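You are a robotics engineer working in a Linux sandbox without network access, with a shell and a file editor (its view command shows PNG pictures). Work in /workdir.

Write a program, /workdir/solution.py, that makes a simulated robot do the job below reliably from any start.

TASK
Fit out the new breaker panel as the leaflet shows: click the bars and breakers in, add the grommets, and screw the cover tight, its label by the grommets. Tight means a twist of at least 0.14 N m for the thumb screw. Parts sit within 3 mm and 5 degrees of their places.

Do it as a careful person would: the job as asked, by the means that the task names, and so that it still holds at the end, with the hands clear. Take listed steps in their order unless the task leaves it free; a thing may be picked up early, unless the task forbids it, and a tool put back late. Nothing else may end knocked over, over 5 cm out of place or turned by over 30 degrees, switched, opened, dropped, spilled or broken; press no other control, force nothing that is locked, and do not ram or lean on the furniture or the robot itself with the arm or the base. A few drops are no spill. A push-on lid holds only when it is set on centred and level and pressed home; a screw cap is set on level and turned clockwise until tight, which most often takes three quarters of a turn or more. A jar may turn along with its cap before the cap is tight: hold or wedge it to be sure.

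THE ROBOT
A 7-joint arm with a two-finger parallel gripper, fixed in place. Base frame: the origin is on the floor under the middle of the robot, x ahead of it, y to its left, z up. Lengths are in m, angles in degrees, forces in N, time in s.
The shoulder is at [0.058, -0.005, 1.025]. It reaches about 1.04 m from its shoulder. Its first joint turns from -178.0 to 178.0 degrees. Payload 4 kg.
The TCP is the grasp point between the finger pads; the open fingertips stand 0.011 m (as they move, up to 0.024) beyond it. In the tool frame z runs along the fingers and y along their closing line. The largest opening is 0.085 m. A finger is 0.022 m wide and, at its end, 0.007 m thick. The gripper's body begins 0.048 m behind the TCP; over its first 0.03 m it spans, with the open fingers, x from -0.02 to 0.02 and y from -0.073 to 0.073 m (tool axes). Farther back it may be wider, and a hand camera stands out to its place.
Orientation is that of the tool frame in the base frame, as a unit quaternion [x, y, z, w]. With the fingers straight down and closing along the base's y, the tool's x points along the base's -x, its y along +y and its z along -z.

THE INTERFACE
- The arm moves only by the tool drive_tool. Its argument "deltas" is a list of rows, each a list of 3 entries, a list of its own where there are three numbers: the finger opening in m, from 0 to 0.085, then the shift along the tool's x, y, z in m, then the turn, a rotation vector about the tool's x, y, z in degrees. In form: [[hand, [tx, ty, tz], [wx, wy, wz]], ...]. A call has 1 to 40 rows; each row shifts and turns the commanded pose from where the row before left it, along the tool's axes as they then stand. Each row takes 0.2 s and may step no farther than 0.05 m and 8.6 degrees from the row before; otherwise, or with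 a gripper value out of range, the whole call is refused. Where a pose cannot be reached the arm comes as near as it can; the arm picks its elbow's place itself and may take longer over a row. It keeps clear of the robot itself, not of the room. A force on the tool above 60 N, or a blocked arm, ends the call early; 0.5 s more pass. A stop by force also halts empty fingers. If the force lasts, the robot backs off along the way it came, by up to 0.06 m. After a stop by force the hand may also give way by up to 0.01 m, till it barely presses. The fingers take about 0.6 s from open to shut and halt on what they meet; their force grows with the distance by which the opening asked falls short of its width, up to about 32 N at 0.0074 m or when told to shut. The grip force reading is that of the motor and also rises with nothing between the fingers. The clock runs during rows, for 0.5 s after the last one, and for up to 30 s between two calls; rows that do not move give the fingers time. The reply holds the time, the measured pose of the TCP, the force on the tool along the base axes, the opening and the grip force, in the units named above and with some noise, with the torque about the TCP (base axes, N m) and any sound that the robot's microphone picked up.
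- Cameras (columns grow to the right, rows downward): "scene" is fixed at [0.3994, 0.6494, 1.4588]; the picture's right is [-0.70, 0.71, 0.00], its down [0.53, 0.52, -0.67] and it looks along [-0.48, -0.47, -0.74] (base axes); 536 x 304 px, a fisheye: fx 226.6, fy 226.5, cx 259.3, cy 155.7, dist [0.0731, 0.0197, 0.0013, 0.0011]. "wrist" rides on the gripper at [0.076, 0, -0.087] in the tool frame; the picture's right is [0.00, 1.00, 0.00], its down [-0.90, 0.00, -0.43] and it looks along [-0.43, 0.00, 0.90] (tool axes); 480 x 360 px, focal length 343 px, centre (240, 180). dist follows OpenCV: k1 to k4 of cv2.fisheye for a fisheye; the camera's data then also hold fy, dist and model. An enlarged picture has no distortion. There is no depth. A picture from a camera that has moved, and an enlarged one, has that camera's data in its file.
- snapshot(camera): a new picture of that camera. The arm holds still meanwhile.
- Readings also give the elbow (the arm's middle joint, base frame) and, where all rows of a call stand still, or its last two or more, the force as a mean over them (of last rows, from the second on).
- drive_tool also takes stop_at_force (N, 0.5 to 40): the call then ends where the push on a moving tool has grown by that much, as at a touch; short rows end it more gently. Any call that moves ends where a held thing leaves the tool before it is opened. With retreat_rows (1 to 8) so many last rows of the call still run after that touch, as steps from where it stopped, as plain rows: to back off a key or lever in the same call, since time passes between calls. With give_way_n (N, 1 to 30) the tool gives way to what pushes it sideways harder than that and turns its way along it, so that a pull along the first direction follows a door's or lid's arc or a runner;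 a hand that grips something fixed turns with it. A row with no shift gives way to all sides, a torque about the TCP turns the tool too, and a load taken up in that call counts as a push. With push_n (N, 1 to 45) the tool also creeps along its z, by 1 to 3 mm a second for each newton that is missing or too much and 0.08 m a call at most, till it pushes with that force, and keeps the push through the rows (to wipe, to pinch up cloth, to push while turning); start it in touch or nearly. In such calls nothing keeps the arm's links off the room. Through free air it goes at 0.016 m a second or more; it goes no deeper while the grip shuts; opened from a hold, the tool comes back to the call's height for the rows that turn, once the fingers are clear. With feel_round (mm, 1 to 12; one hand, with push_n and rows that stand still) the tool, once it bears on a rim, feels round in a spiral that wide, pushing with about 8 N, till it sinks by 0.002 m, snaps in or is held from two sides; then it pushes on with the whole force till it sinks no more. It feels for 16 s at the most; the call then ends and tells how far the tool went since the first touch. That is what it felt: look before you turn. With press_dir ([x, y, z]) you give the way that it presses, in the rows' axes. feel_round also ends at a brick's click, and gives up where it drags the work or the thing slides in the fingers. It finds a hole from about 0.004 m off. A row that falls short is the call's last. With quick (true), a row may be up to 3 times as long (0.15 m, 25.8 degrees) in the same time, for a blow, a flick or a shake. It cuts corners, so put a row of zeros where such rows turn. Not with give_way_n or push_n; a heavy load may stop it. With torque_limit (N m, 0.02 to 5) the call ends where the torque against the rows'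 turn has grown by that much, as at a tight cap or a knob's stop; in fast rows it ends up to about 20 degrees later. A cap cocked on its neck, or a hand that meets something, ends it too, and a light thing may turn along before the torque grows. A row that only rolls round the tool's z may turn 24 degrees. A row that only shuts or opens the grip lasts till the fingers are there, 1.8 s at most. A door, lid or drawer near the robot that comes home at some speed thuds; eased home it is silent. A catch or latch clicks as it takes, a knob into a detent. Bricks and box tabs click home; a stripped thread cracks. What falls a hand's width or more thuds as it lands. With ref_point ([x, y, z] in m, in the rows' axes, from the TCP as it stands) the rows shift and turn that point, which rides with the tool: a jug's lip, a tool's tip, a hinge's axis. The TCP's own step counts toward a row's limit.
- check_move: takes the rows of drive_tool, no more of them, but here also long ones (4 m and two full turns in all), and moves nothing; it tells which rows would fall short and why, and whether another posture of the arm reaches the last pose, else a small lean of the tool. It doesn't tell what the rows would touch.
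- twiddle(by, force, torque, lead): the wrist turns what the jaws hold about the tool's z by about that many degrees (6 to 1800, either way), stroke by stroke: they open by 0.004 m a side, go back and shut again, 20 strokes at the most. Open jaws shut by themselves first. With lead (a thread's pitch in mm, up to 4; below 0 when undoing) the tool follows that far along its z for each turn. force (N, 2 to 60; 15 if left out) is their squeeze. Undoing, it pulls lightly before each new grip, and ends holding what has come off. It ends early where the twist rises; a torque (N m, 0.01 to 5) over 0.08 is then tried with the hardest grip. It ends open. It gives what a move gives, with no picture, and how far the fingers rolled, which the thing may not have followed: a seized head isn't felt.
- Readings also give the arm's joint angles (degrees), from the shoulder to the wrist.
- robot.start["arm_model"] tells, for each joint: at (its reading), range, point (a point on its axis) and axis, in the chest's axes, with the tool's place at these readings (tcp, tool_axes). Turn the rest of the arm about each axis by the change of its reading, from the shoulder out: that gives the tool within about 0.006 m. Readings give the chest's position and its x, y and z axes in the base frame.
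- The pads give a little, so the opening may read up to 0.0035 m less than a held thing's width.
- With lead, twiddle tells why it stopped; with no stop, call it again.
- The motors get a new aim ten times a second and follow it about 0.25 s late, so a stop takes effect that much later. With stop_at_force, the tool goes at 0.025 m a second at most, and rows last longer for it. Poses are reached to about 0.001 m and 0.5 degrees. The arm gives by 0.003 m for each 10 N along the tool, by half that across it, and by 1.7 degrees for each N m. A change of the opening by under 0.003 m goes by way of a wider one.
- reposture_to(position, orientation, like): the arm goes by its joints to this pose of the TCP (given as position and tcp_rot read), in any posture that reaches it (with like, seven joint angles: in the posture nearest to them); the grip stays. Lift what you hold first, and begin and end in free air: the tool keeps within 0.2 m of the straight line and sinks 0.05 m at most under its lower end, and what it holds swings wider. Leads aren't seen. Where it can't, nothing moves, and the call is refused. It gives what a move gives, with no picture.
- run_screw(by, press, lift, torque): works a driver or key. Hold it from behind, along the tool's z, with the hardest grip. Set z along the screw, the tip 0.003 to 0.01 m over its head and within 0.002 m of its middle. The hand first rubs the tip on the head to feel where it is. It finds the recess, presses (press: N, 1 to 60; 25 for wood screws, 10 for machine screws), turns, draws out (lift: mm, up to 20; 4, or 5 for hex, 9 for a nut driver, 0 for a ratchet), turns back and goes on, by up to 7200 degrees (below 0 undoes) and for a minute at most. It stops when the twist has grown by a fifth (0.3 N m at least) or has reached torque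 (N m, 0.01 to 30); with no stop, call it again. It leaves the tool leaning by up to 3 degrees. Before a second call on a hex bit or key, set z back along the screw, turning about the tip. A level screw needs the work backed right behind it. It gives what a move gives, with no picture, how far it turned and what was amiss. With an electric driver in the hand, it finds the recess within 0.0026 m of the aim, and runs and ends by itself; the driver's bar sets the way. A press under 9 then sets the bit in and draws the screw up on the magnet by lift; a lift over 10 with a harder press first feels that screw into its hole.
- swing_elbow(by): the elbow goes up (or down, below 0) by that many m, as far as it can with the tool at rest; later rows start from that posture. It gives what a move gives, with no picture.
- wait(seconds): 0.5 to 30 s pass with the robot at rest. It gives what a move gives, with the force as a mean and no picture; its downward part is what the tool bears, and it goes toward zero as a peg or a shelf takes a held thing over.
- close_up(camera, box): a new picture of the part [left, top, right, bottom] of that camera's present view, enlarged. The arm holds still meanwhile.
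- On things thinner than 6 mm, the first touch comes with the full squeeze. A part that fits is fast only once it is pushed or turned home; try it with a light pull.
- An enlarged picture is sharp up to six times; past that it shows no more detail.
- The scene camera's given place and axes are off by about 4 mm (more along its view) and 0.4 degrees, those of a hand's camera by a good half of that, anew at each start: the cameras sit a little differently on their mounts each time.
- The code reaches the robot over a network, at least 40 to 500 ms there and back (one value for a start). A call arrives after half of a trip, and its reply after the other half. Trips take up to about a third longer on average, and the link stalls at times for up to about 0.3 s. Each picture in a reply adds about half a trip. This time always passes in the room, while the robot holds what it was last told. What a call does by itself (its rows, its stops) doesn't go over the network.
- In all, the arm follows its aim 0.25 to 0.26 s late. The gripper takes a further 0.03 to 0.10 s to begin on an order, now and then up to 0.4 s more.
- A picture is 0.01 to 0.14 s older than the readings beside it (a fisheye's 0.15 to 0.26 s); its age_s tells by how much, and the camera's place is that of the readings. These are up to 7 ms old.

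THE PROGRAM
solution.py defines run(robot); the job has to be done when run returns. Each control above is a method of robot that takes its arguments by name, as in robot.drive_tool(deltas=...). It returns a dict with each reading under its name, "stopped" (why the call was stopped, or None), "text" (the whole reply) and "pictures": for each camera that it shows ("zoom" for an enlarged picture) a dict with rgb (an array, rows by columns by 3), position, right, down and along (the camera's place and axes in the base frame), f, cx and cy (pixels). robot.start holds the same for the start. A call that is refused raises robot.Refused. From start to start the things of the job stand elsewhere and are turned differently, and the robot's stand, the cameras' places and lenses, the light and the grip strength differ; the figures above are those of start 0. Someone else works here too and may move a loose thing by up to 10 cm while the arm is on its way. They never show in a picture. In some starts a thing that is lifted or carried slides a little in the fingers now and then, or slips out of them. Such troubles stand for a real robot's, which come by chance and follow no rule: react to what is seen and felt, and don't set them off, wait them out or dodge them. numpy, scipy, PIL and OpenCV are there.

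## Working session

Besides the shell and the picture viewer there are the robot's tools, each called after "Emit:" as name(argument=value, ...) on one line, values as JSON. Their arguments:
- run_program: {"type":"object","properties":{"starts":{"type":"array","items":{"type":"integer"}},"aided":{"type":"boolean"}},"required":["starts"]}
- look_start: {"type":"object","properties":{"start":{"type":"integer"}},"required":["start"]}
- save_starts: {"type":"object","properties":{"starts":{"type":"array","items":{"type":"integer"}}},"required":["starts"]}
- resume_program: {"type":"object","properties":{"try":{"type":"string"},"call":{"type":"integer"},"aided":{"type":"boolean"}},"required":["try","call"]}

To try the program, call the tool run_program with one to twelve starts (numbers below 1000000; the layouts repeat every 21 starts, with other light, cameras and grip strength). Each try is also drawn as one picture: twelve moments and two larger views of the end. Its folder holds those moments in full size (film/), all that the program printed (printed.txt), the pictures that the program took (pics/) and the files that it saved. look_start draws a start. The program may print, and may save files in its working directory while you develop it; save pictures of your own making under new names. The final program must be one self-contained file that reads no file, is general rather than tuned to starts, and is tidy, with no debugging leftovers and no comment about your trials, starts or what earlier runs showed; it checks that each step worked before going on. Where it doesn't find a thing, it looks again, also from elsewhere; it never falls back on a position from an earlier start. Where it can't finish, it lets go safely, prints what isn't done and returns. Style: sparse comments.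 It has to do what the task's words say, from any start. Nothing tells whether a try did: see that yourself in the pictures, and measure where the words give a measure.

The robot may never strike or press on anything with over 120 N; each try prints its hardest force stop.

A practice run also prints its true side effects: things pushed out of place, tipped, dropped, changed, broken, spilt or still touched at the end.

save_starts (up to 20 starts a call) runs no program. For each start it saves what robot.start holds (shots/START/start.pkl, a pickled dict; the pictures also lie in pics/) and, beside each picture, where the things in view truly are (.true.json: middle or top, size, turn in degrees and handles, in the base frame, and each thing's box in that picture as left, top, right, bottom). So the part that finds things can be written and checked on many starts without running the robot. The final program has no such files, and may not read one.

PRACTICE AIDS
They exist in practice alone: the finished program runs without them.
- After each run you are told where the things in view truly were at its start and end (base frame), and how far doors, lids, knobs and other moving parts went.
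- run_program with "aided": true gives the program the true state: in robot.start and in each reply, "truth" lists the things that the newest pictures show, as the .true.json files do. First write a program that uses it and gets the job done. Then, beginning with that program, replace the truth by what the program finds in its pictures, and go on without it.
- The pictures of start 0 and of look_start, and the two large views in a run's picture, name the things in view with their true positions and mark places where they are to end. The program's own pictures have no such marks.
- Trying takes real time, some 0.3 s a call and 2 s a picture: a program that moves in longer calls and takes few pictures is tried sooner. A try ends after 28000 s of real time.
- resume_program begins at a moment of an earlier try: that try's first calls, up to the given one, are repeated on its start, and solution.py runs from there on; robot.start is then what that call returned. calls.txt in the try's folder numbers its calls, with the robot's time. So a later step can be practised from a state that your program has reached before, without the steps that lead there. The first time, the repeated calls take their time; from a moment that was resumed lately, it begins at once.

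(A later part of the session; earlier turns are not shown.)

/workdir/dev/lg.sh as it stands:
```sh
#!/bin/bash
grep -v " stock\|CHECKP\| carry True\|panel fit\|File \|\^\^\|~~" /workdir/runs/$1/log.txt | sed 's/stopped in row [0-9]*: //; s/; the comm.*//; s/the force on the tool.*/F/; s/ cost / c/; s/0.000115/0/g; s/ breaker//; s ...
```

```bash
cd /workdir && cat src/e_scene.py
```

```text
# ---------------------------------------------------------------- looking round

TABLE_HEIGHT = 0.74
STOCK = ((LEAFLET, 1), (COVER, 1), (STRIP, 1), (DOUBLE, 1), (RED_20, 3), (BLUE_15, 3), (YELLOW_GF, 2), (MAIN, 1),
         (GROUND_BAR, 1), (NEUTRAL_BAR, 1), (GROMMET, 3), (SCREW, 4), (REST, 2))
FIXTURES = (LEAFLET, STRIP, REST)
UNSEEN_PARTS = Solids.of([(-650, 650, -275, 400, 0, 90)])
UNSEEN_LEAFLET = Solids.of([(-330, 380, 105, 400, 0, 130), (-330, 380, 170, 400, 0, 270)])
RISES = np.r_[0:120:7, 135, 160, 190, 240, 300] * MM
TOUR = ((-380, 100, 420), (-380, -120, 420), (-100, -170, 360), (150, -170, 360), (430, -100, 450), (430, 50, 450))
WIDE_TOUR = tuple((x, y, 340) for y, xs in ((-170, range(-520, 521, 208)), (20, range(520, -521, -208)), (230, (-520, -320, 480)))
                  for x in xs)


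class Failure(Exception):
    """The job cannot go on."""


class Mishap(Exception):
    """A step went wrong, and another try may mend it."""


class Blocked(Mishap):
    """There is no clear way."""


class Thing:
    """pose is None while it is lost; last is where to look first."""

    def __init__(self, shape):
        self.shape, self.pose, self.last, self.views = shape, None, None, []
        self.placed = self.fast = False

    @property
    def middle(self):
        return self.pose.of(self.shape.middle)

    def lose(self):
        if self.pose is not None and not self.fast:
            self.last, self.pose, self.placed, self.views = self.middle, None, False, []


class Sighting:
    """A pose fitted to pictures, and how well they bear it out."""

    def __init__(self, evidence, pose, slack, reaches):
        shape = evidence.shape
        self.pose, fits = align(shape, pose, evidence.views, slack, reaches)
        poses = Pose.stack([self.pose])
        colour, area, edge, length = evidence.terms(poses)[:4, 0]
        self.fit, self.colour, self.edge = fits.mean(), colour / (area + 1e-9), edge / (length + 1e-9)
        self.lead = min([(colour - rival.terms(poses)[0, 0]) / (area + 1e-9) for rival in evidence.rivals], default=1)
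        self.mistaken = self.lead < -0.02
        self.merit = np.sum(fits - 0.4) / len(shape.edges) + 0.5 * colour / shape.skin[:, 6].sum()
        if slack is FREE:
            # The smaller a thing, the likelier it fits some tilted pose by chance.
            self.merit /= 1 + 0.003 / shape.radius
        self.share = len(fits) / len(shape.edges)
        coloured = self.colour > (-0.3 if shape in FIXTURES and self.edge > 0.6 else 0.05)
        self.likely = self.fit > 0.45 and self.colour > 0 and self.share > 0.1 and not self.mistaken
        self.sound = self.fit > 0.58 and self.edge > 0.28 and self.share > 0.2 and coloured and not self.mistaken


class Scout:
    """Knows where things are, and moves the hand among them."""

    def __init__(self, robot):
        self.arm, self.random = Arm(robot), np.random.default_rng(1)
        self.panel, self.table, self.surveyed = None, TABLE_HEIGHT, False
        self.things = [Thing(shape) for shape, count in STOCK for _ in range(count)]

    def known(self, *without):
        return [thing for thing in self.things if thing.pose is not None and thing not in without]

    def solids(self, *without):
        if self.panel is None:
            return Solids.of([(-2000, 2000, -2000, 2000, 0, self.table / MM + 150)])
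        fixed = [PANEL.solids, BENCH] + [UNSEEN_PARTS] * (not self.surveyed) + [UNSEEN_LEAFLET] * (self.things[0].pose is None)
        return Solids.join([Solids.join(fixed).at(self.panel)] + [t.shape.solids.at(t.pose) for t in self.known(*without)])

    def scenery(self, *without):
        return Solids.join([PANEL.looks.at(self.panel), BENCH.at(self.panel)]
                           + [t.shape.looks.at(t.pose) for t in self.known(*without)])

    def on_panel(self, x, y, z=0):
        return self.panel.of(np.array([x, y, z]) * MM)

    def from_edge(self, points):
        """How far points are inside the bench's outline."""
        top = BENCH[:1].at(self.panel)
        return (top.half[0] - np.abs((points - top.centre[0]) @ top.R[0]))[..., :2].min(-1)

    def passable(self, route, body, world, margin):
        """Whether the route is in reach and keeps the margin; straight over its ends, their own room will do."""
        strain = self.arm.strain(route)
        if strain.max() > max(1, strain[0] + 0.05):
            return False
        gap = gaps(body, route, world, margin + MM).min(1)
        sweep = np.linalg.norm(np.diff(route.of(body.centre)[..., :2], axis=0), axis=-1).min(1)
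        gone = np.r_[0, np.cumsum(sweep + 0.0004 * angle_of(transposed(route.R[:-1]) @ route.R[1:]))]
        wanted = np.minimum(margin, np.minimum(gap[0] + 0.4 * gone, gap[-1] + 0.4 * (gone[-1] - gone)))
        return bool(np.all(gap >= wanted - 3e-4))

    def arch(self, stops, body, world, margin, spread):
        """A way along the stops, lifted no higher than it takes to clear the world."""
        arm = self.arm
        legs = [arm.route([b], a, 0.02, 8)[1:] for a, b in zip(stops, stops[1:])]
        base, corners = Pose.join([Pose.stack(stops[:1])] + legs), np.cumsum([len(leg) for leg in legs])
        spans, z = arm.posture(base)[1], base.p[:, 2].copy()
        waiting, needs = np.arange(len(base)), np.full(len(base), -np.inf)
        for rise in RISES:
            clear = gaps(body, arm.drawn_in(base[waiting].raised(rise), spans[waiting]), world, margin + MM).min(1) > margin
            needs[waiting[clear]] = z[waiting[clear]] + rise if rise else -np.inf
            waiting = waiting[~clear]
            if not len(waiting):
                break
        else:
            return None
        z, bends = np.maximum(z, maximum_filter1d(needs, spread)), [0]
        while bends[-1] < len(z) - 1:
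            slopes = (z[bends[-1] + 1:] - z[bends[-1]]) / np.arange(1, len(z) - bends[-1])
            bends.append(bends[-1] + 1 + np.nonzero(slopes > slopes.max() - 1e-6)[0][-1])
        index = np.union1d(bends, corners)
        lifted = arm.drawn_in(base[index].moved(np.outer(np.interp(index, bends, z[bends]) - base.p[index, 2], UP)), spans[index])
        return [lifted[i] for i in range(len(index)) if i or z[0] > base.p[0, 2]] + stops[-1:] * int(z[-1] > base.p[-1, 2])

    def way(self, end, body, world, margin=0.015, start=None, laden=False, over=()):
        """The stops of a short and clear way, best over one of the given spots; or None. A load is lifted free first."""
        arm, start = self.arm, start or self.arm.aim
        half, plans = arm.line(start, end, 2)[1], [[start, end], [start, start.backed(0.05), end.backed(0.05), end]]
        for radius, turns in itertools.product((0.66, 0.56, 0.46), ([half.R], [plumb(half.R)], [plumb(start.R), plumb(end.R)])):
            hub = np.r_[arm.shoulder[:2] + unit((half.p - arm.shoulder)[:2]) * radius, half.p[2]]
            plans.append([start] + [Pose(hub, R) for R in turns] + [end])

        def length(stops):
            poses = Pose.stack(stops)
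            overboard = max(0.05 - self.from_edge(poses.p[1:]).min(), 0) if laden else 0
            return np.linalg.norm(np.diff(poses.p, axis=0), axis=1).sum() + 0.01 * len(stops) + 10 * overboard

        if not laden and self.passable(arm.route([end], start, 0.01, 4), body, world, margin):
            return [end]
        plans = [[start, Pose(np.r_[spot[:2], half.p[2]], half.R), end] for spot in over] + sorted(plans, key=length)
        for plan, spread in itertools.product(plans, (3, 11)):
            stops = self.arch(plan, body, world, margin + 0.004, spread)
            if stops and self.passable(arm.route(stops, start, 0.01, 4), body, world, margin):
                return stops
        return None

    def travel(self, end, settle=2):
        """Takes the empty hand to a pose."""
        arm = self.arm
        for _ in range(3):
            stops = self.way(end, hand_shape(max(arm.opening, arm.width)), self.solids())
            if stops is None:
                return False
            if arm.move(*stops, settle=settle):
                return True
            log('travel stopped', arm.stopped)
            if arm.stopped != 'fell short':
                arm.move(arm.aim.backed(0.02).raised(0.01))
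        return False

    def viewpoints(self, target, distance, leans, others=()):
        """Clear poses that look at the target, the handiest and most unlike the other views first."""
        arm = self.arm
        poses = Pose.stack([arm.viewpoint(target, distance, heading, lean, roll) for lean in leans
                            for heading in range(0, 360, 30) for roll in range(0, 360 if lean else 1, 45)])
        strain, world = arm.strain(poses), self.solids()
        room = gaps(hand_shape(arm.opening), poses, world, 0.04).min(1)
        keep = (strain < 0.7) & (room > 0.016)
        poses, cost = poses[keep], (strain + 20 * (0.04 - room))[keep]
        eyes = (poses * arm.lens).p
        cost += np.linalg.norm(poses.p - arm.aim.p, axis=1) + angle_of(poses.R @ arm.aim.R.T) / 150
        cost += np.abs(arm.posture(poses)[0][:, 6] - arm.joints[6]) / 400
        for view in others:
            cost += 1.5 * np.maximum(1 - between(eyes - target, view.pose.p - target) / 45, 0)
        cost += [3 * (world.distances(np.linspace(target + UP * 0.012, eye, 12)[2:]).min() < 0.002) for eye in eyes]
        return [poses[i] for i in np.argsort(cost)]

    def look_at(self, target, distance, leans=(15, 30), others=()):
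        for extra in (0, 0.07, 0.15):
            for pose in self.viewpoints(target, distance + extra, leans + (40, 50) * (extra > 0), others)[:4]:
                if self.travel(pose):
                    return self.arm.picture()
        return self.arm.picture()

    def unfold(self):
        """Brings the arm into the elbow-up posture that the plans assume."""
        arm = self.arm
        heading = np.degrees(np.arctan2(*(arm.pose.p - arm.shoulder)[1::-1]))
        pose = self.overview(np.clip(heading, -35, 15))
        if abs(arm.joints[2]) > 8 and abs(arm.joints[0] - heading) > 90 or not arm.move(pose):
            arm.reposture(pose)
        if abs(arm.joints[2]) > 8:
            arm.reposture(pose)

    def overview(self, heading):
        return self.arm.viewpoint(np.r_[about(2, heading)[:2, 0] * 0.66, self.table], 0.52, heading, 12)

    def fit_panel(self, views):
        for view in views:
            view.expect(Solids.of([(-3000, 3000, -3000, 3000, 0, self.table / MM, WOOD)]))
        found = Evidence(PANEL, views, self.random).search(
            lambda n: about(2, self.random.uniform(0, 360, n)), Floor(self.table), lambda p: p[:, 0] > 0.1, 5000)
        slack = (0.01, 0.01, 0.003, 0.005, 0.005, 0.1)
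        fits = [align(PANEL, pose, views, slack, (8, 5, 3, 2, 1.5, 1)) for pose in found[:3]]
        if not fits:
            return None, 0
        best = max(fits, key=lambda fit: fit[1].mean())[0]
        fits += [align(PANEL, best * Pose([x * PITCH * MM, 0, 0]), views, slack, (4, 3, 2, 1)) for x in (-1, -0.5, 0.5, 1)]
        return max(((pose, fit.mean()) for pose, fit in fits), key=lambda fit: fit[1])

    def find_panel(self):
        arm = self.arm
        self.unfold()
        here = np.degrees(np.arctan2(*arm.pose.p[1::-1]))
        for heading in sorted((-35, 15), key=lambda h: abs(h - here)) + [-10, -60, 40, -85, 65]:
            self.travel(self.overview(heading))
            view = arm.picture()
            pose, fit = self.fit_panel([view])
            log('panel fit', fit)
            if fit > 0.6 and view.shows(pose.of(PANEL.corners)).mean() > 0.7:
                self.panel, arm.tone = pose, view.tone
                views = self.calibrate(view)
                if views:
                    return views
                self.panel, self.table, arm.mount, arm.bias = None, TABLE_HEIGHT, Pose(), EYE
        raise Failure("the panel's box was not found")

    def calibrate(self, first):
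        """Measures the box and the camera's seat on the hand together, from unlike views."""
        arm, views = self.arm, [first]
        for _ in range(5):
            poses = self.viewpoints(self.on_panel(0, 0, 40), 0.31, (10, 25, 38), views)
            unlike = [min(angle_of(pose.R @ view.tool.R.T) for view in views) for pose in poses]
            for i in sorted(range(len(poses)), key=lambda i: i / len(poses) - min(unlike[i], 80) / 60)[:6]:
                if self.travel(poses[i], settle=3):
                    views.append(arm.picture())
                    break
        slack = (0.01, 0.01, 0.003, 0.002, 0.002, 0.1)
        for reaches in ((10, 7, 5, 4, 3, 3), (3, 2, 1.5, 1, 0.7, 0.5, 0.5)):
            pose, fit = align(PANEL, self.panel, views, slack, reaches, calibrate=True)
            self.panel = Pose(pose.p, about(2, pose.yaw))
        self.table, arm.tone = self.panel.p[2] - 0.0004, np.median([view.tone for view in views], 0)
        log('calibrated', fit.mean(), self.panel.p, self.panel.yaw, arm.mount.p * 1000, turn_vector(arm.mount.R), turn_vector(arm.bias))
        arm.aim = arm.pose
        return views if fit.mean() > 0.72 else None

    def evidence(self, shape, views, *without):
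        world, loose = self.scenery(*without), {thing.shape for thing in self.things if not thing.fast}
        rivals = [other for kind in KINDS if shape in kind for other in kind if other is not shape and other in loose]
        return Evidence(shape, [view.expect(world, self.panel) for view in views], self.random, rivals)

    def levels(self):
        """The heights on which things can lie flat: the bench's, and the cover's once it is on."""
        return np.array([self.table] + [t.pose.p[2] + 0.003 for t in self.things if t.shape is COVER and t.placed])

    def settled(self, shape, pose):
        level = min(self.levels(), key=lambda level: abs(pose.of(shape.corners)[:, 2].min() - level))
        return shape.levelled(pose, level) or pose

    def slack(self, shape, pose):
        if shape in (COVER, LEAFLET) or np.abs(pose.of(shape.corners)[:, 2].min() - self.levels()).min() > 1e-4:
            return FREE
        return (0.01, 0.01, 0.003) + FLAT[3:] if shape is SCREW and pose.R[2, 2] > 0.99 else FLAT

    def sight(self, evidence, pose, twins=()):
        """The best fit of the shape near the pose, or near one of its twins."""
        shape, slack = evidence.shape, self.slack(evidence.shape, pose)
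        found = [Sighting(evidence, pose, slack, (12, 8, 5, 4) * (shape in (COVER, LEAFLET)) + (3, 2, 1.5, 1, 0.7))]
        for twin in [found[0].pose * twin for twin in twins]:
            if slack is not FREE:
                twin = shape.resting(*twin.of(shape.middle)[:2], self.table, twin.R)
            found.append(Sighting(evidence, twin, slack, (2, 1.5, 1, 0.7)))
        return max(found, key=lambda sighting: sighting.merit)

    def take_stock(self, views):
        """Looks in the pictures for all that is not found yet, standing as it is set out; gives the doubtful spots."""
        doubts = []
        for shape, _ in STOCK:
            wanted = [thing for thing in self.things if thing.shape is shape and thing.pose is None]
            if not wanted:
                continue
            evidence, spread = self.evidence(shape, views), 6 if shape in FIXTURES else 180
            poses = evidence.search(lambda n: about(2, self.panel.yaw + self.random.uniform(-spread, spread, n)) @ shape.rests[0],
                                    Floor(self.table + 0.012 * (shape is COVER)), lambda p: self.from_edge(p) > -0.03,
                                    1500 * len(wanted) + 1000, 3 * len(wanted) + 2)
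            found = [self.sight(evidence, pose, [twin for twin in shape.twins if twin.R[2, 2] > 0.9]) for pose in poses]
            for seen in sorted(found, key=lambda seen: -seen.merit):
                log(' stock', shape.name, self.panel.inverse().of(seen.pose.p) / MM, seen.fit, seen.colour, seen.edge, seen.merit, seen.share, self.intrusion(shape, seen.pose) / MM, len(wanted) and seen.sound and seen.merit > 0.2 and self.intrusion(shape, seen.pose) < 0.004)
                if wanted and seen.merit > 0.1 and self.intrusion(shape, seen.pose) < 0.004:
                    if seen.sound and seen.merit > 0.2:
                        wanted.pop(0).pose = seen.pose
                    elif seen.fit > 0.45 and seen.colour > 0.1 and not seen.mistaken and shape not in FIXTURES:
                        doubts.append((shape, seen.pose.of(shape.middle)))
        return doubts

    def intrusion(self, shape, pose, *without):
        """How deep the shape would stand in the box or in a known thing; screws stand in the strip and in the corners."""
        others = [PANEL.solids.at(self.panel)] + [thing.shape.solids.at(thing.pose) for thing in self.known(*without)]
        return -gaps(shape.solids[:1] if shape is SCREW else shape.solids, Pose.stack([pose]), Solids.join(others)).min()

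    def lost(self):
        return [thing for thing in self.things if thing.pose is None and thing.shape not in FIXTURES]

    def clear_up(self, doubts):
        for shape, spot in doubts[:5]:
            if any(thing.shape is shape for thing in self.lost()):
                self.take_stock(self.look_twice(spot, 0.2 + shape.radius))

    def survey(self):
        views = self.find_panel()
        views += [self.look_at(self.on_panel(x, y), distance * MM) for x, y, distance in TOUR]
        views.append(self.look_at(self.on_panel(0, 200, 150), 0.42, (40, 50)))
        self.clear_up(self.take_stock(views))
        for first in range(0, len(WIDE_TOUR), 3):
            if self.lost():
                more = [self.look_at(self.on_panel(x, y), distance * MM, (10, 20))
                        for x, y, distance in WIDE_TOUR[first:first + 3]]
                self.clear_up(self.take_stock(views[:6] + more))
        self.surveyed = True

    def any_turns(self, shape, flat):
        """A source of random turns; many are square to the box, as things in it often lie."""
        def turns(n):
            random = self.random
            yaws = self.panel.yaw + 90 * random.integers(4, size=n) + random.normal(size=n) * random.choice((6, 60, 60), n)
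            R = about(2, yaws) @ shape.rests[random.integers(len(shape.rests), size=n)]
            return R if flat else turn(random.normal(size=(n, 3)) * random.choice((8, 30, 60), (n, 1)) * [1, 1, 0]) @ R
        return turns

    def polish(self, evidence, seen):
        """Jolts a sighting or turns it over and fits it anew, to get out of a nearly right pose."""
        shape, random = evidence.shape, self.random
        for flip in ([shape.turned(Pose(), R) for R in [EYE] + HALF_TURNS[2:]] + shape.twins) * 5:
            jolted = shape.turned(seen.pose * flip, turn(random.normal(size=3) * 8)).moved(random.normal(size=3) * 0.003)
            seen = max(seen, Sighting(evidence, jolted, FREE, (6, 4, 3, 2, 1.5, 1, 0.7)), key=lambda seen: seen.merit)
        return self.sight(evidence, self.settled(shape, seen.pose))

    def hunt(self, thing, views, centre, radius):
        """Sightings of a thing that may lie in any way, on the bench or on other things; the best first."""
        shape, evidence = thing.shape, self.evidence(thing.shape, views, thing)

        def within(points):
            return np.linalg.norm((points - centre)[:, :2], axis=1) < radius

        def on_cover(points):
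            return within(points) & (np.abs(self.panel.inverse().of(points)[:, :2]) < (0.18, 0.115)).all(1)

        def best_of(found):
            found = [seen for seen in found if not seen.mistaken and self.intrusion(shape, seen.pose, thing) < 0.012]
            return sorted(found, key=lambda seen: -seen.merit)

        def sightings(poses):
            return [self.sight(evidence, self.settled(shape, pose), shape.twins) for pose in poses]

        heaps, found = Floor(self.table, self.solids(thing), centre), []
        for level, area in zip(self.levels(), (within, on_cover)):
            found += sightings(evidence.search(self.any_turns(shape, True), Floor(level), area, 12000, 8)[:3])
        for key in [shape.key] + [shape.solids.colour[0]] * 2:
            found += sightings(evidence.search(self.any_turns(shape, False), heaps, within, 30000, 10, True, key)[:5])
            found = best_of(found)
            found = best_of([self.polish(evidence, seen) for seen in found[:1]] + found)
            if found and found[0].sound and found[0].fit > 0.7:
                break
        log(*[f'\n    hunt {shape.name} {fmt(self.panel.inverse().of(seen.pose.of(shape.middle)) / MM)} {fmt(seen.pose.R[2])} {fmt(np.array([seen.fit, seen.colour, seen.edge, seen.merit, seen.share]) * 100)} {fmt(self.intrusion(shape, seen.pose, thing) / MM)}' for seen in found[:4]])
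        return found

    def look_twice(self, target, distance, others=()):
        first = self.look_at(target, distance, (15, 25), others)
        return [first, self.look_at(target, distance, (15, 25), [*others, first])]

    def follow_fixture(self, thing, views):
        """Fits a fixture anew where it may have been pushed."""
        evidence, was = self.evidence(thing.shape, views, thing), thing.pose
        best = Sighting(evidence, was, FLAT, (3, 2, 1.5, 1))
        log(' fixture', thing.shape.name, best.share, best.fit, best.colour, best.edge, best.merit)
        if best.share > 0.2 and not best.sound:
            floor = Floor(was.of(thing.shape.corners)[:, 2].min())
            for pose in evidence.search(lambda n: about(2, self.random.uniform(-20, 20, n)) @ was.R, floor,
                                        lambda p: np.linalg.norm(p - was.p, axis=1) < thing.shape.radius + 0.15, 6000):
                seen = Sighting(evidence, pose, FLAT, (12, 8, 5, 4, 3, 2, 1.5, 1))
                log('   new', (seen.pose.p - was.p) @ self.panel.R / MM, seen.share, seen.fit, seen.colour, seen.edge, seen.merit, seen.sound)
                if seen.sound and seen.merit > best.merit + 0.03 and np.linalg.norm(seen.pose.p - was.p) < 0.12:
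                    thing.pose, best = seen.pose, seen

    def review(self, views, centre, radius, *without):
        """Gives up the places of parts near the centre that the pictures no longer bear out."""
        for thing in self.known(*without):
            if thing.shape in FIXTURES:
                if len(views) > 1 and thing.shape.solids.at(thing.pose).distances(centre[None]).min() < radius / 2:
                    self.follow_fixture(thing, views)
            elif not thing.fast and np.linalg.norm(thing.middle - centre) < radius \
                    and any(view.shows(thing.middle, 25) for view in views):
                seen = Sighting(self.evidence(thing.shape, views, thing), thing.pose, FLAT, (3, 2, 1.5, 1))
                log(' review', thing.shape.name, len(views), seen.share, seen.fit, seen.colour, seen.edge, (seen.pose.p - thing.pose.p) / MM)
                if seen.share > 0.2 * len(views) and (seen.fit < 0.42 and seen.edge < 0.2 or seen.lead < -0.2):
                    thing.lose()

    def pin_down(self, thing, rough):
        """Looks at a rough sighting from ever more sides, till the pictures bear it out or belie it."""
        shape, views = thing.shape, []
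        for _ in range(3):
            thing.pose = rough.pose
            views += self.look_twice(thing.middle, 0.17 + shape.radius, views)
            found = self.hunt(thing, views, thing.middle, 0.05 + shape.radius)
            found.append(self.sight(self.evidence(shape, views, thing), rough.pose, shape.twins))
            rough = max(found, key=lambda seen: seen.merit)
            keep(self, 'found' if rough.sound else 'rough', views[-1], shape, rough.pose)
            if rough.sound and rough.merit > 0.05 * len(views):
                thing.pose, thing.views = rough.pose, views
                return True
            if not rough.likely:
                break
        thing.pose = None
        return False

    def seek(self, thing):
        """Finds a lost thing: first round where it was, then all over the bench."""
        self.arm.grip(0.085)
        spots, seen = [np.r_[thing.last[:2], self.table + 0.03]] * 3 if thing.last is not None else [], []
        for i, spot in enumerate(spots + [self.on_panel(x, y, 30) for x, y, _ in WIDE_TOUR]):
            views = self.look_twice(spot, 0.3 + thing.shape.radius, seen if i < len(spots) else ())
            seen = seen * (i < len(spots)) + views
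            self.review(views, spot, 0.25)
            for rough in [rough for rough in self.hunt(thing, seen, spot, 0.2) if rough.likely][:1]:
                if self.pin_down(thing, rough):
                    return
        raise Failure(f'a {thing.shape.name} is nowhere to be found')

    def measure(self, thing):
        """Measures a thing from two sides."""
        views = self.look_twice(thing.middle, 0.2 + thing.shape.radius)
        seen = self.sight(self.evidence(thing.shape, views, thing), thing.pose)
        log(' measure', thing.shape.name, seen.fit, seen.colour, seen.edge, (seen.pose.p - thing.pose.p) @ self.panel.R / MM, turn_vector(seen.pose.R @ thing.pose.R.T) @ self.panel.R)
        keep(self, 'measure', views[-1], thing.shape, seen.pose)
        if not seen.sound:
            thing.lose()
            raise Mishap(f'the {thing.shape.name} is not where it was')
        thing.pose, thing.views = seen.pose, views
```

```bash
cd /workdir && cat src/b_shapes.py; cat dev/build.sh; cat dev/x8.py; ls dev | tr '\n' ' '
```

```text
# ---------------------------------------------------------------- shapes (mm)

WOOD, PALE, GREY, BLACK, RED, BLUE, YELLOW, GREEN, WHITE, BRASS, STEEL, OTHER = range(12)


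def ring(centre, radius, axis=2, sign=1, count=10):
    """A round mark on a face, as edge rows: point, tangent, two normals, smooth, weight."""
    u, v, n = EYE[(axis + 1) % 3], EYE[(axis + 2) % 3], EYE[axis] * sign
    a = (np.arange(count)[:, None] + 0.5) * 2 * np.pi / count
    out, along = np.cos(a) * u + np.sin(a) * v, np.cos(a) * v - np.sin(a) * u
    return [np.r_[(centre + radius * o) * MM, t, n, n, 0] for o, t in zip(out, along)]


class Shape:
    """Blocks, with points sampled on their edges and faces for matching with pictures.
    same are its symmetries, rests the turns in which it can lie, twins the shifts and turns that look much alike."""

    def __init__(self, name, rows, key, step, marks=(), same=(EYE,), rests=(EYE,), looks=None, bevel=0, twins=()):
        self.name, self.key, self.step, self.same, self.rests = name, key, step * MM, np.array(same), np.array(rests)
        self.solids, self.looks, self.bevel = Solids.of(rows), Solids.of(looks or rows), bevel * MM
        self.corners = self.solids.hull()
        self.middle = (self.corners.min(0) + self.corners.max(0)) / 2
        self.twins = [self.turned(Pose([shift * MM, 0, 0]), R) for shift, R in twins]
        self.radius = np.linalg.norm(self.corners - self.middle, axis=1).max()
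        self.colours = sorted(set(self.looks.colour))
        shuffled = np.random.default_rng(0).permutation
        self.edges = shuffled(self.sample_edges(self.step) + list(marks))
        self.skin = shuffled(self.sample_skin(self.step))

    def apart(self, turns, R):
        """The angles between turns of the shape, its symmetry aside."""
        return angle_of(transposed(turns)[..., None, :, :] @ (R @ self.same)).min(-1)

    def colour_at(self, points):
        inside = self.looks.distances(points) < 0
        last = len(self.looks) - 1 - inside[:, ::-1].argmax(1)
        return np.where(inside.any(1), self.looks.colour[last], -1)

    def sample_edges(self, step):
        rows, s = [], self.looks
        for centre, half, round_ in zip(s.centre, s.half, s.round):
            if round_:
                count = 24
                for a in np.arange(count) * 360 / count:
                    out, along = about(2, a).T[:2]
                    for end in (-1, 1) if half[0] > step or a % 45 == 0 else ():
                        rows.append(np.r_[centre + out * half[0] + UP * end * half[2], along, out, UP * end, 0])
                    for z in (-0.6, 0, 0.6) if half[2] > step else ():
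                        rows.append(np.r_[centre + out * half[0] + UP * z * half[2], UP,
                                          about(2, a - 180 / count)[:, 0], about(2, a + 180 / count)[:, 0], 1])
                continue
            for axis, i, j in itertools.product(range(3), (-1, 1), (-1, 1)):
                n, m = EYE[(axis + 1) % 3] * i, EYE[(axis + 2) % 3] * j
                count = int(2 * half[axis] / step + 0.6)
                for t in (np.arange(count) + 0.5) * 2 / max(count, 1) - 1:
                    rows.append(np.r_[centre + (n + m + EYE[axis] * t) * half, EYE[axis], n, m, 0])
        rows = np.array(rows)
        P, n, m = rows[:, :3], rows[:, 6:9] * 4e-5, rows[:, 9:12] * 4e-5
        own, above, beside, across = [self.colour_at(P + i * n + j * m) for i, j in ((-1, -1), (1, -1), (-1, 1), (1, 1))]
        hidden = (above >= 0) & (beside >= 0)
        seamless = ((above == own) | (beside == own) | (above == across) & (above >= 0) & (across == own)
                    | (beside == across) & (beside >= 0) & (across == own))
        rows[above >= 0, 6:9] = rows[above >= 0, 9:12]
        rows[beside >= 0, 9:12] = rows[beside >= 0, 6:9]
        return list(rows[(rows[:, 12] > 0) | ~hidden & ~seamless])

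    def sample_skin(self, step):
        """Rows of point, normal, area and colour."""
        rows, s = [], self.looks
        for centre, half, colour, round_ in zip(s.centre, s.half, s.colour, s.round):
            counts = np.maximum((2 * half / step / 1.3).round().astype(int), 1)
            ticks = [((np.arange(c) + 0.5) * 2 / c - 1) * h for c, h in zip(counts, half)]
            for axis, sign in itertools.product((2,) if round_ else range(3), (-1, 1)):
                spots = np.array(list(itertools.product(*ticks[:axis], [sign * half[axis]], *ticks[axis + 1:])))
                area = 4 * half.prod() / half[axis] / len(spots)
                rows += [np.r_[centre + q, EYE[axis] * sign, area, colour] for q in spots
                         if not round_ or np.hypot(*q[:2]) < half[0] * 0.9]
            for out, z in itertools.product(about(2, np.arange(0, 360, 30))[:, :, 0], ticks[2]) if round_ else ():
                rows.append(np.r_[centre + out * half[0] + UP * z, out, np.pi * half[0] * half[2] / 3 / counts[2], colour])
        rows = np.array(rows)
        return rows[self.colour_at(rows[:, :3] + rows[:, 3:6] * 4e-5) < 0]

    def turned(self, pose, R):
        """The pose after a turn, or each of several, about the shape's middle, in its own axes."""
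        return pose * Pose(self.middle - R @ self.middle, R)

    def levelled(self, pose, floor):
        """The nearest pose in which the shape rests flat on the floor, if there is one close by."""
        turns = (pose.R @ self.same)[:, None] @ transposed(self.rests)
        i, j = np.unravel_index(turns[..., 2, 2].argmax(), turns.shape[:2])
        if turns[i, j, 2, 2] < 0.985 or abs(pose.of(self.corners)[:, 2].min() - floor) > 0.005:
            return None
        return self.resting(*pose.of(self.middle)[:2], floor, turn(swing(turns[i, j, :, 2], UP)) @ pose.R)

    def resting(self, x, y, floor, R):
        """The pose with that turn whose middle is over x, y and whose lowest point is on the floor."""
        p = np.array([x, y, 0.0]) - R @ self.middle
        p[2] = floor - (self.corners @ R[2]).min()
        return Pose(p, R)


def mirrored(x0, x1, y0, y1, *rest, x=(1, -1), y=(1, -1)):
    return [(i * x0, i * x1, j * y0, j * y1, *rest) for i in x for j in y]


def disc(x, y, radius, z0, z1, colour):
    return x - radius, x + radius, y - radius, y + radius, z0, z1, colour, 1


RIM, BUS, SEAT, NOTCH, PITCH = 66, 14, 32, 42, 19
HANDLE = (-35, 35, 48, 56, 3, 25)
HOLES = [(i * 147, j * 82) for i, j in ((-1, -1), (1, 1), (1, -1), (-1, 1))]
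SIDES = [EYE, about(1, 90), about(1, -90), about(0, 90), about(0, -90), about(0, 180)]
HALF_TURNS = [EYE, about(2, 180), about(0, 180), about(1, 180)]


def panel_shape():
    rows = [(-160, 160, -95, 95, 1, 6, GREY), (-160, 160, 91, 95, 1, RIM, GREY), (-160, 160, -95, -91, 1, NOTCH, GREY),
            (-115, 115, -42.7, 42.7, 6, BUS, BLACK)]
    rows += mirrored(156, 160, -95, 95, 1, RIM, GREY, y=(1,)) + mirrored(138, 156, 73, 91, 51, RIM, GREY)
    rows += mirrored(10.5, 69.5, -95, -91, NOTCH, RIM, GREY, y=(1,)) + mirrored(90.5, 160, -95, -91, NOTCH, RIM, GREY, y=(1,))
    rows += mirrored(-118, 118, 39.3, 42.7, 6, 20.3, BLACK, x=(1,)) + mirrored(160, 182, -12, 12, 0, 3, STEEL, y=(1,))
    rows += [disc(x, 0, 5, 3, 5, STEEL) for x in (-172, 172)]
    for y, colour in ((65, WHITE), (-65, GREEN)):
        rows += [(-73.5, 73.5, y - 9.5, y + 9.5, 6, SEAT, colour)]
        for wall in ((70.5, 73.5, y - 9.5, y + 9.5), (25, 73.5, y - 9.5, y - 6.5), (25, 73.5, y + 6.5, y + 9.5)):
            rows += mirrored(*wall, SEAT, 37.5, colour, y=(1,))
    paint = [(x - 1.4, x + 1.4, 12.5, 27.5, BUS, 20.5, OTHER) for x in np.arange(-5.5, 6) * PITCH]
    marks = [row for x, y in HOLES for row in ring((x, y, RIM), 2.75, count=12)]
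    return Shape('panel', rows, GREEN, 8, marks, looks=rows + paint)


def breaker_shape(name, poles, colour):
    w, t = poles * PITCH / 2 - 0.5, 5 if poles == 1 else 14.5
    top = [(-w, w, -22, 22, 49.5, 60, colour), (-t, t, -11.8, -3.8, 60, 70, colour)]
    looks = [(-w, w, -38, 38, 9, 49.5, BLACK)] + top
    for x in (np.arange(poles) - (poles - 1) / 2) * PITCH:
        looks += [(x - 7.5, x + 7.5, *ys, 0.5, 9, BLACK) for ys in ((-38, 10), (30, 38))] + [disc(x, -31, 3.6, 49.5, 49.7, STEEL)]
    return Shape(name, [(-w, w, -38, 38, 0, 49.5, BLACK)] + top, colour, 5, rests=SIDES[:5], looks=looks, bevel=1.3,
                 twins=[(0, about(2, 180))])


def bar_shape(name, colour):
    xs = np.arange(-60, 61, 12)
    marks = [row for x in xs for side in (1, -1) for row in ring((x, 6 * side, 7), 1.8, 1, side, 4)]
    rows = [(-70, 70, -6, 6, 0, 14, colour)]
    return Shape(name, rows, colour, 6, marks, HALF_TURNS[:2], [SIDES[i] for i in (0, 1, 3, 5)],
                 rows + [disc(x, 0, 3.4, 14, 15.6, colour) for x in xs], 0.8,
                 [(0, R) for R in about(0, [90, 180, 270])] + [(12, EYE), (-12, EYE)])


def cover_shape():
    rows = mirrored(-160, 160, 23, 95, 0, 3, GREY, x=(1,)) + mirrored(115, 160, -23, 23, 0, 3, GREY, y=(1,))
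    rows += [HANDLE + (BLACK,)]
    marks = [row for x, y in HOLES for row in ring((x, y, 3), 3.5, count=12)]
    return Shape('cover', rows, GREY, 10, marks, looks=rows + [(-114, 114, -73, -29.3, 3, 3.2, WHITE)], bevel=0.5)


PANEL = panel_shape()
GROUND_BAR, NEUTRAL_BAR = bar_shape('ground bar', BRASS), bar_shape('neutral bar', STEEL)
MAIN, DOUBLE = breaker_shape('main breaker', 2, BLACK), breaker_shape('double breaker', 2, GREEN)
RED_20, BLUE_15, YELLOW_GF = [breaker_shape(name + ' breaker', 1, colour)
                              for name, colour in (('red', RED), ('blue', BLUE), ('yellow', YELLOW))]
GROMMET = Shape('grommet', mirrored(-15, 15, 2.5, 6.5, 0, 24, BLACK, x=(1,)) + [(-10, 10, -2.5, 2.5, 0, 24, BLACK)],
                BLACK, 3.5, same=HALF_TURNS, rests=[SIDES[i] for i in (0, 1, 3)], bevel=1.2, twins=[(0, about(1, 90))])
COVER = cover_shape()
SCREW = Shape('thumb screw', [disc(0, 0, *part, STEEL) for part in ((9.5, 18.5, 28), (6, 13.3, 18.5), (2.4, 0, 13.3))],
              STEEL, 3.5, same=about(2, np.arange(0, 360, 15)), rests=about(1, [0, 67, 90, 180]), bevel=0.5)
LEAFLET = Shape('leaflet', [(-210, 210, 0, 300, -4, 0, WHITE)], WHITE, 14, rests=[about(0, 60)])
STRIP = Shape('screw strip', [(-85, 85, -14, 14, 0, 16, PALE)], PALE, 8, same=HALF_TURNS[:2])
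REST = Shape('cover rest', [(-80, 80, -8, 8, 0, 18, PALE)], PALE, 8, same=HALF_TURNS[:2])
KINDS = ((RED_20, BLUE_15, YELLOW_GF), (MAIN, DOUBLE), (GROUND_BAR, NEUTRAL_BAR))
BENCH = Solids.of([(-650, 650, -275, 400, -100, 0, WOOD), (-1500, 1500, 400, 500, 0, 1000, OTHER),
                   (680, 800, -1500, 1500, 0, 1000, OTHER)])


def fingertip(opening):
    """How far the fingertips stand beyond the TCP."""
    return np.interp(opening, [0, 0.02, 0.03, 0.044, 0.06, 0.072, 0.085],
                     [0.0243, 0.0243, 0.0236, 0.0219, 0.0187, 0.0154, 0.0109])


def hand_shape(opening):
    """The first four blocks are the fingers' ends."""
    y, z = opening / 2 / MM, fingertip(opening) / MM
    rows = mirrored(-11, 11, y, y + 7.5, z - 6, z, BLACK, x=(1,)) + mirrored(-11, 11, y, y + 13, z - 42, z - 6, BLACK, x=(1,))
    rows += mirrored(-15, 15, y + 2, y + 31, z - 58, z - 42, BLACK, x=(1,))
    rows += mirrored(-20, 20, max(y - 12, 0), max(y + 31, 50), -48, z - 50, BLACK, x=(1,))
    reach = max(y + 31, 63)
    rows += [(-20, 20, -reach, reach, -93, -48, BLACK), (-56, -30, -16, 16, -120, -77, BLACK),
             (35, 99, -15, 15, -122, -77, BLACK), (30, 80, -49, 49, -172, -123, BLACK),
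             (-37, 37, -37, 37, -150, -90, BLACK), (-45, 45, -45, 45, -355, -150, BLACK)]
    return Solids.of(rows)


#!/bin/bash
cd /workdir; cat src/*.py dev/hook.py "$@" > solution.py; python3 -c "import ast;ast.parse(open('solution.py').read())" && wc -l solution.py
real_run=run
def run(robot):
    try: real_run(Spy(robot))
    except Exception: log(traceback.format_exc()); print(traceback.format_exc())
ba.py build.sh c1.py c2.py c3.py e1.py e2.py e3.py e4.py e5.py e6.py ends.py final.py fw.py hn.py hook.py lg.sh lib0.py lib1.py mont.py sub.py t1.py t10.py t11.py t12.py t13.py t14.py t15.py t16.py t17.py t18.py t19.py t2.py t20.py t21.py t22.py t23.py t24.py t25.py t26.py t27.py t28.py t29.py t3.py t30.py t31.py t32.py t33.py t34.py t35.py t36.py t37.py t38.py t39.py t4.py t40.py t41.py t42.py t43.py t44.py t45.py t46.py t47.py t48.py t49.py t5.py t50.py t51.py t52.py t53.py t54.py t55.py t56.py t57.py t58.py t59.py t6.py t60.py t61.py t62.py t63.py t64.py t65.py t66.py t67.py t68.py t69.py t7.py t70.py t71.py t72.py t73.py t74.py t75.py t76.py t77.py t78.py t79.py t8.py t80.py t81.py t82.py t9.py t90.py t91.py t92.py t93.py undef.py vis.py x1.py x2.py x3.py x4.py x5.py x6.py x7.py x8.py 
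```

```bash
cd /workdir && grep -B1 "in hand cover" runs/02[5-7]*/log.txt | grep -v '^--' | sed 's/runs\/0//; s/\/log.txt//' | cut -c1-170 | head -70; cat dev/hook.py; cat dev/x7.py
```

```text
25_start200-501 1025/303  carry True [0.1 0.0 -4.8] [0.0915 0.13 0.141 0.163 0.163 0.16 0.157 0.119] 
25_start200:503 1026/303  in hand cover 0.87 0.91 [0.565 -0.130 -0.339] [0.335 0.000 -0.053]
25_start201-375 834/163  carry True [-0.5 -0.3 -4.4] [0.0839 0.116 0.14 0.155 0.156 0.156 0.153 0.118] 
25_start201:377 835/163  in hand cover 0.823 0.882 [0.003 -0.293 -0.343] [-0.299 0.081 -0.032]
25_start202-391 870/173  carry True [-0.1 0.0 -4.2] [0.102 0.211 0.241 0.241 0.238 0.13 0.0673 0.0461] 
25_start202:393 872/173  in hand cover 0.167 0.883 [1.0 -0.0 -6.0] [0.101 -0.534 0.067]
25_start202-412 913/175  carry True [0.2 -0.1 -4.5] [0.0781 0.131 0.301 0.301 0.158 0.12] 
25_start202:414 914/175  in hand cover 0.451 0.867 [0.1 0.1 -1.1] [0.571 0.380 0.005]
25_start204-356 611/94  carry True [0.0 0.1 -4.4] [0.0793 0.151 0.31 0.392 0.394 0.394 0.342 0.158 0.118] 
25_start204:358 612/95  in hand cover 0.857 0.915 [0.018 -0.210 -0.341] [-0.457 -0.148 -0.058]
25_start205-372 667/99  carry True [0.1 -0.2 -4.4] [0.0885 0.128 0.144 0.149 0.153 0.155 0.155 0.118] 
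25_start205:374 668/99  in hand cover 0.827 0.964 [-0.4 -0.1 -1.0] [-0.251 -0.225 -0.018]
25_start206-484 933/187  carry True [0.4 -0.1 -4.5] [0.0907 0.127 0.148 0.152 0.156 0.157 0.157 0.119] 
25_start206:486 934/187  in hand cover 0.835 0.963 [-0.133 -0.092 -0.701] [0.377 -0.140 -0.031]
25_start207-370 635/115  carry True [0.4 0.1 -4.4] [0.081 0.128 0.149 0.153 0.156 0.156 0.118] 
25_start207:372 636/116  in hand cover 0.428 0.944 [-0.3 0.2 -1.5] [0.823 0.240 -0.006]
25_start208-391 738/142  carry True [-0.2 -0.0 -4.3] [0.1 0.121 0.235 0.285 0.286 0.286 0.103 0.0748 0.0469] 
25_start208:393 739/142  in hand cover 0.592 0.934 [-0.909 -0.148 -0.526] [-0.835 -0.226 0.023]
25_start208-410 773/144  carry True [-0.2 -0.1 -4.6] [0.072 0.139 0.155 0.158 0.158 0.158 0.156 0.121] 
25_start208:412 774/144  in hand cover 0.92 0.931 [-0.065 0.085 -0.073] [0.006 -0.056 -0.008]
25_start209-371 635/113  carry True [-0.3 0.1 -4.3] [0.087 0.126 0.145 0.151 0.156 0.156 0.118] 
25_start209:373 636/113  in hand cover 0.904 0.935 [-0.327 -0.048 0.574] [-0.127 -0.212 -0.016]
25_start210-425 913/151  carry True [0.2 -0.1 -4.3] [0.0962 0.131 0.182 0.207 0.207 0.207 0.182 0.124 0.0676 0.0465] 
25_start210:427 914/152  in hand cover 0.902 0.946 [-0.883 0.049 0.516] [-0.243 -0.130 0.007]
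25_start210-443 952/154  carry True [0.1 -0.0 -4.3] [0.0711 0.131 0.151 0.155 0.156 0.156 0.155 0.154 0.119] 
25_start210:445 953/154  in hand cover 0.808 0.938 [-0.730 -0.108 -0.632] [-0.778 -0.600 -0.044]
25_start211-573 1144/294  carry True [0.2 -0.0 -3.3] [0.129 0.15 0.154 0.155 0.155 0.15 0.131 0.069 0.048] 
25_start211:575 1145/295  in hand cover 0.286 0.765 [0.5 -0.2 -9.3] [-0.2 -1.9 -0.0]
25_start211-594 1178/297  carry True [0.1 0.2 -4.5] [0.0717 0.136 0.155 0.157 0.157 0.156 0.154 0.119] 
25_start211:596 1178/297  in hand cover 0.55 0.942 [-0.1 -0.0 -1.8] [0.033 0.196 -0.007]
26_start212-381 641/96  carry True [0.3 0.2 -4.5] [0.1 0.142 0.157 0.167 0.167 0.133 0.0492] 
26_start212:383 641/96  in hand cover 0.407 0.922 [0.1 -0.1 -3.5] [-0.987 0.419 -0.007]
26_start212-403 682/99  carry True [-0.1 -0.1 -4.5] [0.078 0.144 0.232 0.235 0.235 0.159 0.12] 
26_start212:405 683/99  in hand cover 0.843 0.962 [-0.212 0.032 -0.655] [0.068 -0.234 -0.012]
26_start213-431 759/141  carry True [0.1 0.1 -4.4] [0.0884 0.123 0.137 0.159 0.159 0.159 0.153 0.132 0.0695 0.0485] 
26_start213:433 760/141  in hand cover 0.827 0.899 [-0.192 -0.146 -0.159] [0.516 -0.179 -0.036]
26_start213-453 798/143  carry True [0.1 -0.2 -4.5] [0.0779 0.138 0.314 0.314 0.287 0.261 0.155 0.12] 
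26_start213:455 799/144  in hand cover 0.857 0.916 [-0.158 -0.120 -0.693] [-0.344 0.029 0.001]
26_start214-418 738/150  carry True [0.0 -0.1 -4.5] [0.133 0.14 0.15 0.164 0.164 0.164 0.16 0.153 0.118] 
26_start214:420 739/150  in hand cover 0.381 0.889 [0.6 0.0 -1.4] [-0.865 0.298 0.021]
26_start215-338 622/93  carry True [-0.3 0.3 -4.7] [0.0971 0.127 0.149 0.153 0.156 0.156 0.156 0.118] 
26_start215:340 623/93  in hand cover 0.75 0.906 [-0.355 -0.089 0.555] [-0.691 -0.431 -0.013]
26_start215-360 657/96  carry True [0.5 -0.0 -3.8] [0.116] 
26_start215:362 658/96  in hand cover 0.732 0.972 [0.665 -0.123 0.524] [0.685 0.032 -0.010]
26_start216-348 605/117  carry True [0.0 0.4 -4.2] [0.0885 0.125 0.144 0.152 0.157 0.157 0.119] 
26_start216:350 606/118  in hand cover 0.916 0.968 [0.273 -0.105 -0.587] [-0.090 -0.190 -0.024]
26_start217-373 689/126  carry True [0.0 0.0 -4.1] [0.0472] 
26_start217:375 690/127  in hand cover 0.405 0.854 [-0.2 0.2 -1.7] [0.853 0.925 0.070]
26_start217-403 761/146  carry True [-0.1 0.0 -4.2] [0.0715 0.183 0.183 0.155 0.12] 
26_start217:405 762/147  in hand cover 0.312 0.837 [-0.067 0.129 -0.987] [1.7 -0.1 -0.0]
26_start218-448 832/198  carry True [0.3 -0.1 -4.0] [0.0975 0.131 0.151 0.155 0.155 0.154 0.119] 
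26_start218:450 832/199  in hand cover 0.416 0.933 [-0.289 0.128 -0.488] [1.1 -0.1 -0.0]
26_start219-395 813/150  carry True [-0.2 -0.3 -4.6] [0.141 0.233 0.284 0.344 0.344 0.344 0.344 0.344 0.284 0.234 0.149 0.0723 0.0444] 
26_start219:397 814/150  in hand cover 0.422 0.874 [0.3 -0.1 -1.4] [-0.912 0.432 -0.039]
26_start219-416 855/153  carry True [-0.1 0.1 -4.3] [0.0844 0.116 0.205 0.22 0.22 0.198 0.185 0.164 0.119] 
26_start219:418 856/153  in hand cover 0.842 0.926 [-0.426 -0.118 -0.926] [-0.341 0.045 -0.017]
26_start220-427 878/205  carry True [-0.2 0.1 -4.2] [0.0924 0.222 0.311 0.339 0.339 0.158 0.118] 
26_start220:429 878/206  in hand cover 0.475 0.894 [-0.285 0.165 -0.878] [-0.944 -0.187 0.034]
26_start221-650 1712/510  carry True [0.2 -0.3 -4.1] [0.106 0.128 0.155 0.158 0.158 0.156 0.118] 
26_start221:652 1714/510  in hand cover 0.71 0.967 [-0.385 0.095 -0.994] [0.344 0.079 -0.017]
26_start223-399 783/177  carry True [0.4 -0.1 -4.3] [0.0467] 
26_start223:401 784/177  in hand cover 0.196 0.909 [0.6 -0.2 -7.1] [0.650 -0.776 0.117]
26_start223-419 819/179  carry True [0.2 0.3 -4.3] [0.0795 0.133 0.302 0.302 0.159 0.121] 
26_start223:421 820/179  in hand cover 0.593 0.961 [-0.3 0.1 -1.4] [0.431 0.323 0.015]
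26_start224-449 825/183  carry True [-0.1 0.0 -4.2] [0.309 0.324 0.324 0.283 0.113 0.0795 0.0464] 
26_start224:451 826/183  in hand cover 0.809 0.916 [-0.1 -0.1 1.5] [-0.373 -0.074 0.058]
26_start224-470 857/186  carry True [-0.2 -0.1 -4.3] [0.0719 0.139 0.157 0.157 0.157 0.156 0.155 0.12] 
26_start224:472 858/186  in hand cover 0.59 0.952 [0.128 0.178 -0.746] [-0.674 0.021 0.033]
27_start222-395 872/136  carry True [0.1 0.1 -4.4] [0.0874 0.116 0.141 0.155 0.157 0.157 0.155 0.12] 
27_start222:397 873/137  in hand cover 0.825 0.91 [-0.541 0.192 -0.098] [-0.440 -0.043 0.059]


import time, pickle, os, traceback
np.set_printoptions(suppress=True, linewidth=250, precision=2)
LOG=open('log.txt','w'); CLOCK=[0,0.0]; T0=time.process_time()
def fmt(a):
    if isinstance(a,(float,np.floating)): return '%.3g'%a
    if isinstance(a,np.ndarray): return '['+' '.join('%.*f'%(1 if np.abs(a).max()>1.01 else 3,x) for x in a.ravel())+']'
    if isinstance(a,list): return '['+' '.join(map(fmt,a))+']'
    return str(a)
def log(*a): LOG.write('%d %.0f/%.0f '%(CLOCK[0],CLOCK[1],time.process_time()-T0)+' '.join(map(fmt,a))+'\n'); LOG.flush()
def state(s): return dict(panel=(s.panel.p,s.panel.R),table=s.table,mount=(s.arm.mount.p,s.arm.mount.R),tone=s.arm.tone,gain=s.arm.gain,bias=s.arm.bias,lens=(s.arm.lens.p,s.arm.lens.R),width=s.arm.width,opening=s.arm.opening,
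    arm=(s.arm.shoulder,s.arm.upper,s.arm.fore,s.arm.wrist),tool=(s.arm.reading.p,s.arm.reading.R),things=[(t.shape.name,None if t.pose is None else (t.pose.p,t.pose.R),t.placed) for t in s.things],call=CLOCK[0])
def keep(s,kind,view,shape,pose):
    with open('keep.pkl','ab') as f: pickle.dump(dict(state(s),kind=kind,shape=shape.name,pose=(pose.p,pose.R)),f)
def checkpoint(s,name):
    s.arm.hold_still(1); pickle.dump(state(s),open(f'state_{name}.pkl','wb')); log('CHECKPOINT',name)
def restore(s,path):
    d=pickle.load(open(path,'rb')); a=s.arm
    s.panel,s.table,a.mount,a.tone,a.opening,s.surveyed=Pose(*d['panel']),d['table'],Pose(*d['mount']),d['tone'],d['opening'],True
    for t,(n,p,placed) in zip(sorted(s.things,key=lambda t:t.shape.name),sorted(d['things'],key=lambda t:t[0])): t.pose,t.placed=p and Pose(*p),placed
    CLOCK[0]=d['call']; a.bias=d.get('bias',EYE); a.aim=a.pose
def note(*a):
    with open('notes.pkl','ab') as f: pickle.dump((CLOCK[0],)+a,f)
class Spy:
    def __init__(s,robot,first=None):
        s.robot,s.start,s.Refused=robot,robot.start,robot.Refused
        if first: s.start={**pickle.load(open(first,'rb')),**{k:v for k,v in robot.start.items() if k!='pictures'}}
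        else: pickle.dump(dict(robot.start),open('start.pkl','wb'))
    def __getattr__(s,name):
        def call(**k):
            CLOCK[0]+=1; r=getattr(s.robot,name)(**k); CLOCK[1]=r.get('t',CLOCK[1]); s.last=r; return r
        return call
real_run=run
RNG=np.random.default_rng(int(abs(hash(os.getcwd()))%100000))
def truth_of(s):
    r=s.arm.robot; out=[]
    for t in r.truths: 
        if 'centre' in t: out.append(t)
    return out
class Spy2(Spy):
    truths=[]
    def __getattr__(s,name):
        def call(**k):
            CLOCK[0]+=1; r=getattr(s.robot,name)(**k); CLOCK[1]=r.get('t',CLOCK[1]); s.last=r
            if name=='snapshot' and r.get('truth'): s.truths=r['truth']
            return r
        return call
_carry=Fitter.carry
DROPPED=set()
def carry(s,pose,over=()):
    arm,thing=s.arm,s.held; goal=s.panel.inverse().of(pose.p)/MM
    inside=abs(goal[0])<160 and abs(goal[1])<96; key=(thing.shape.name,round(goal[0]))
    chance=0.75 if 'breaker' in thing.shape.name else 0.5 if 'bar' in thing.shape.name else 0
    if inside and key not in DROPPED:
        DROPPED.add(key)
        if RNG.random()<chance:
            stops=s.way(pose*s.hold,s.load(thing.shape,s.hold,s.width),s.solids(thing),0.014,laden=True,over=over)
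            if stops:
                route=arm.route(stops,step=0.02); P=s.panel.inverse().of((route*s.hold.inverse()).of([thing.shape.middle])[:,0])/MM
                ks=np.nonzero((np.abs(P[:,0])<200)&(np.abs(P[:,1])<125))[0]; k=max(int(RNG.choice(ks)),1)
                steps=route[:-1].inverse()*route[1:]
                rows=[[arm.opening,a.tolist(),b.tolist()] for a,b in zip(steps.p,turn_vector(steps.R))][:k+1]
                for r in rows[-2:]: r[0]=min(s.width+0.03,0.085)
                rows+=[[rows[-1][0],STILL,STILL]]*3
                for f in range(0,len(rows),40): arm.read(arm.robot.drive_tool(deltas=rows[f:f+40]))
                arm.aim=arm.pose; arm.opening=0.085; s.forced=thing; log('FORCED')
                s.check_grip()
    _carry(s,pose,over)
Fitter.carry=carry
_seek=Scout.seek
def true_one(s,thing):
    name={'red':'breaker','blue':'breaker','yellow':'breaker'}.get(thing.shape.name.split()[0],thing.shape.name)
    c=[t for t in truth_of(s) if t['name']==name or name in ('grommet','cover') and name in t['name']]
    c=[t for t in c if all(np.linalg.norm(o.middle-t['centre'])>0.008 for o in s.known(thing))]
    return min(c,key=lambda t:np.linalg.norm(np.array(t['centre'])-thing.last)) if c else None
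def seek(s,thing):
    if thing.last is None: return _seek(s,thing)
    first=CLOCK[0]; st=state(s); last=thing.last; global WIDE_TOUR
    W,WIDE_TOUR=WIDE_TOUR,()
    try: _seek(s,thing)
    except Failure: pass
    WIDE_TOUR=W
    t=true_one(s,thing)
    if t is None and thing.pose is None: log('VERDICT unseen'); return _seek(s,thing)
    err=np.linalg.norm(thing.middle-t['centre'])/MM if t and thing.pose is not None else 999
    log('VERDICT',thing.shape.name,'OK' if err<4 else 'BAD',float(err),t and s.panel.inverse().of(t['centre'])/MM,t and t['tilt'],'calls',CLOCK[0]-first)
    if t and err>=4:
        c=np.array(t['centre']); thing.pose=thing.shape.resting(*c[:2],c[2]-0.035,EYE)
        views=s.look_twice(c,0.23); views+=s.look_twice(c,0.23,views); thing.pose=None
        found=[f for _ in range(3) for f in s.hunt(thing,views,c,0.07) if np.linalg.norm(f.pose.of(thing.shape.middle)-c)<0.005]
        if found: thing.pose,thing.views=max(found,key=lambda f:f.merit).pose,views
        log('HELPED',bool(found))
    note('seek',st,first,thing.shape.name,last,t,None if thing.pose is None else (thing.pose.p,thing.pose.R))
    if thing.pose is None: raise Failure('truth did not help')
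Scout.seek=seek
def fit_out(s):
    s.survey()
    for count,seat in enumerate(s.seats[:NSEATS],1):
        for earlier in s.seats[:count]:
            if not earlier.filled: s.install(earlier)
        log('FILLED',count-1)
NSEATS=20
Fitter.fit_out=fit_out
def run(robot):
    try: real_run(Spy2(robot))
    except Exception: log(traceback.format_exc()); print(traceback.format_exc())
```

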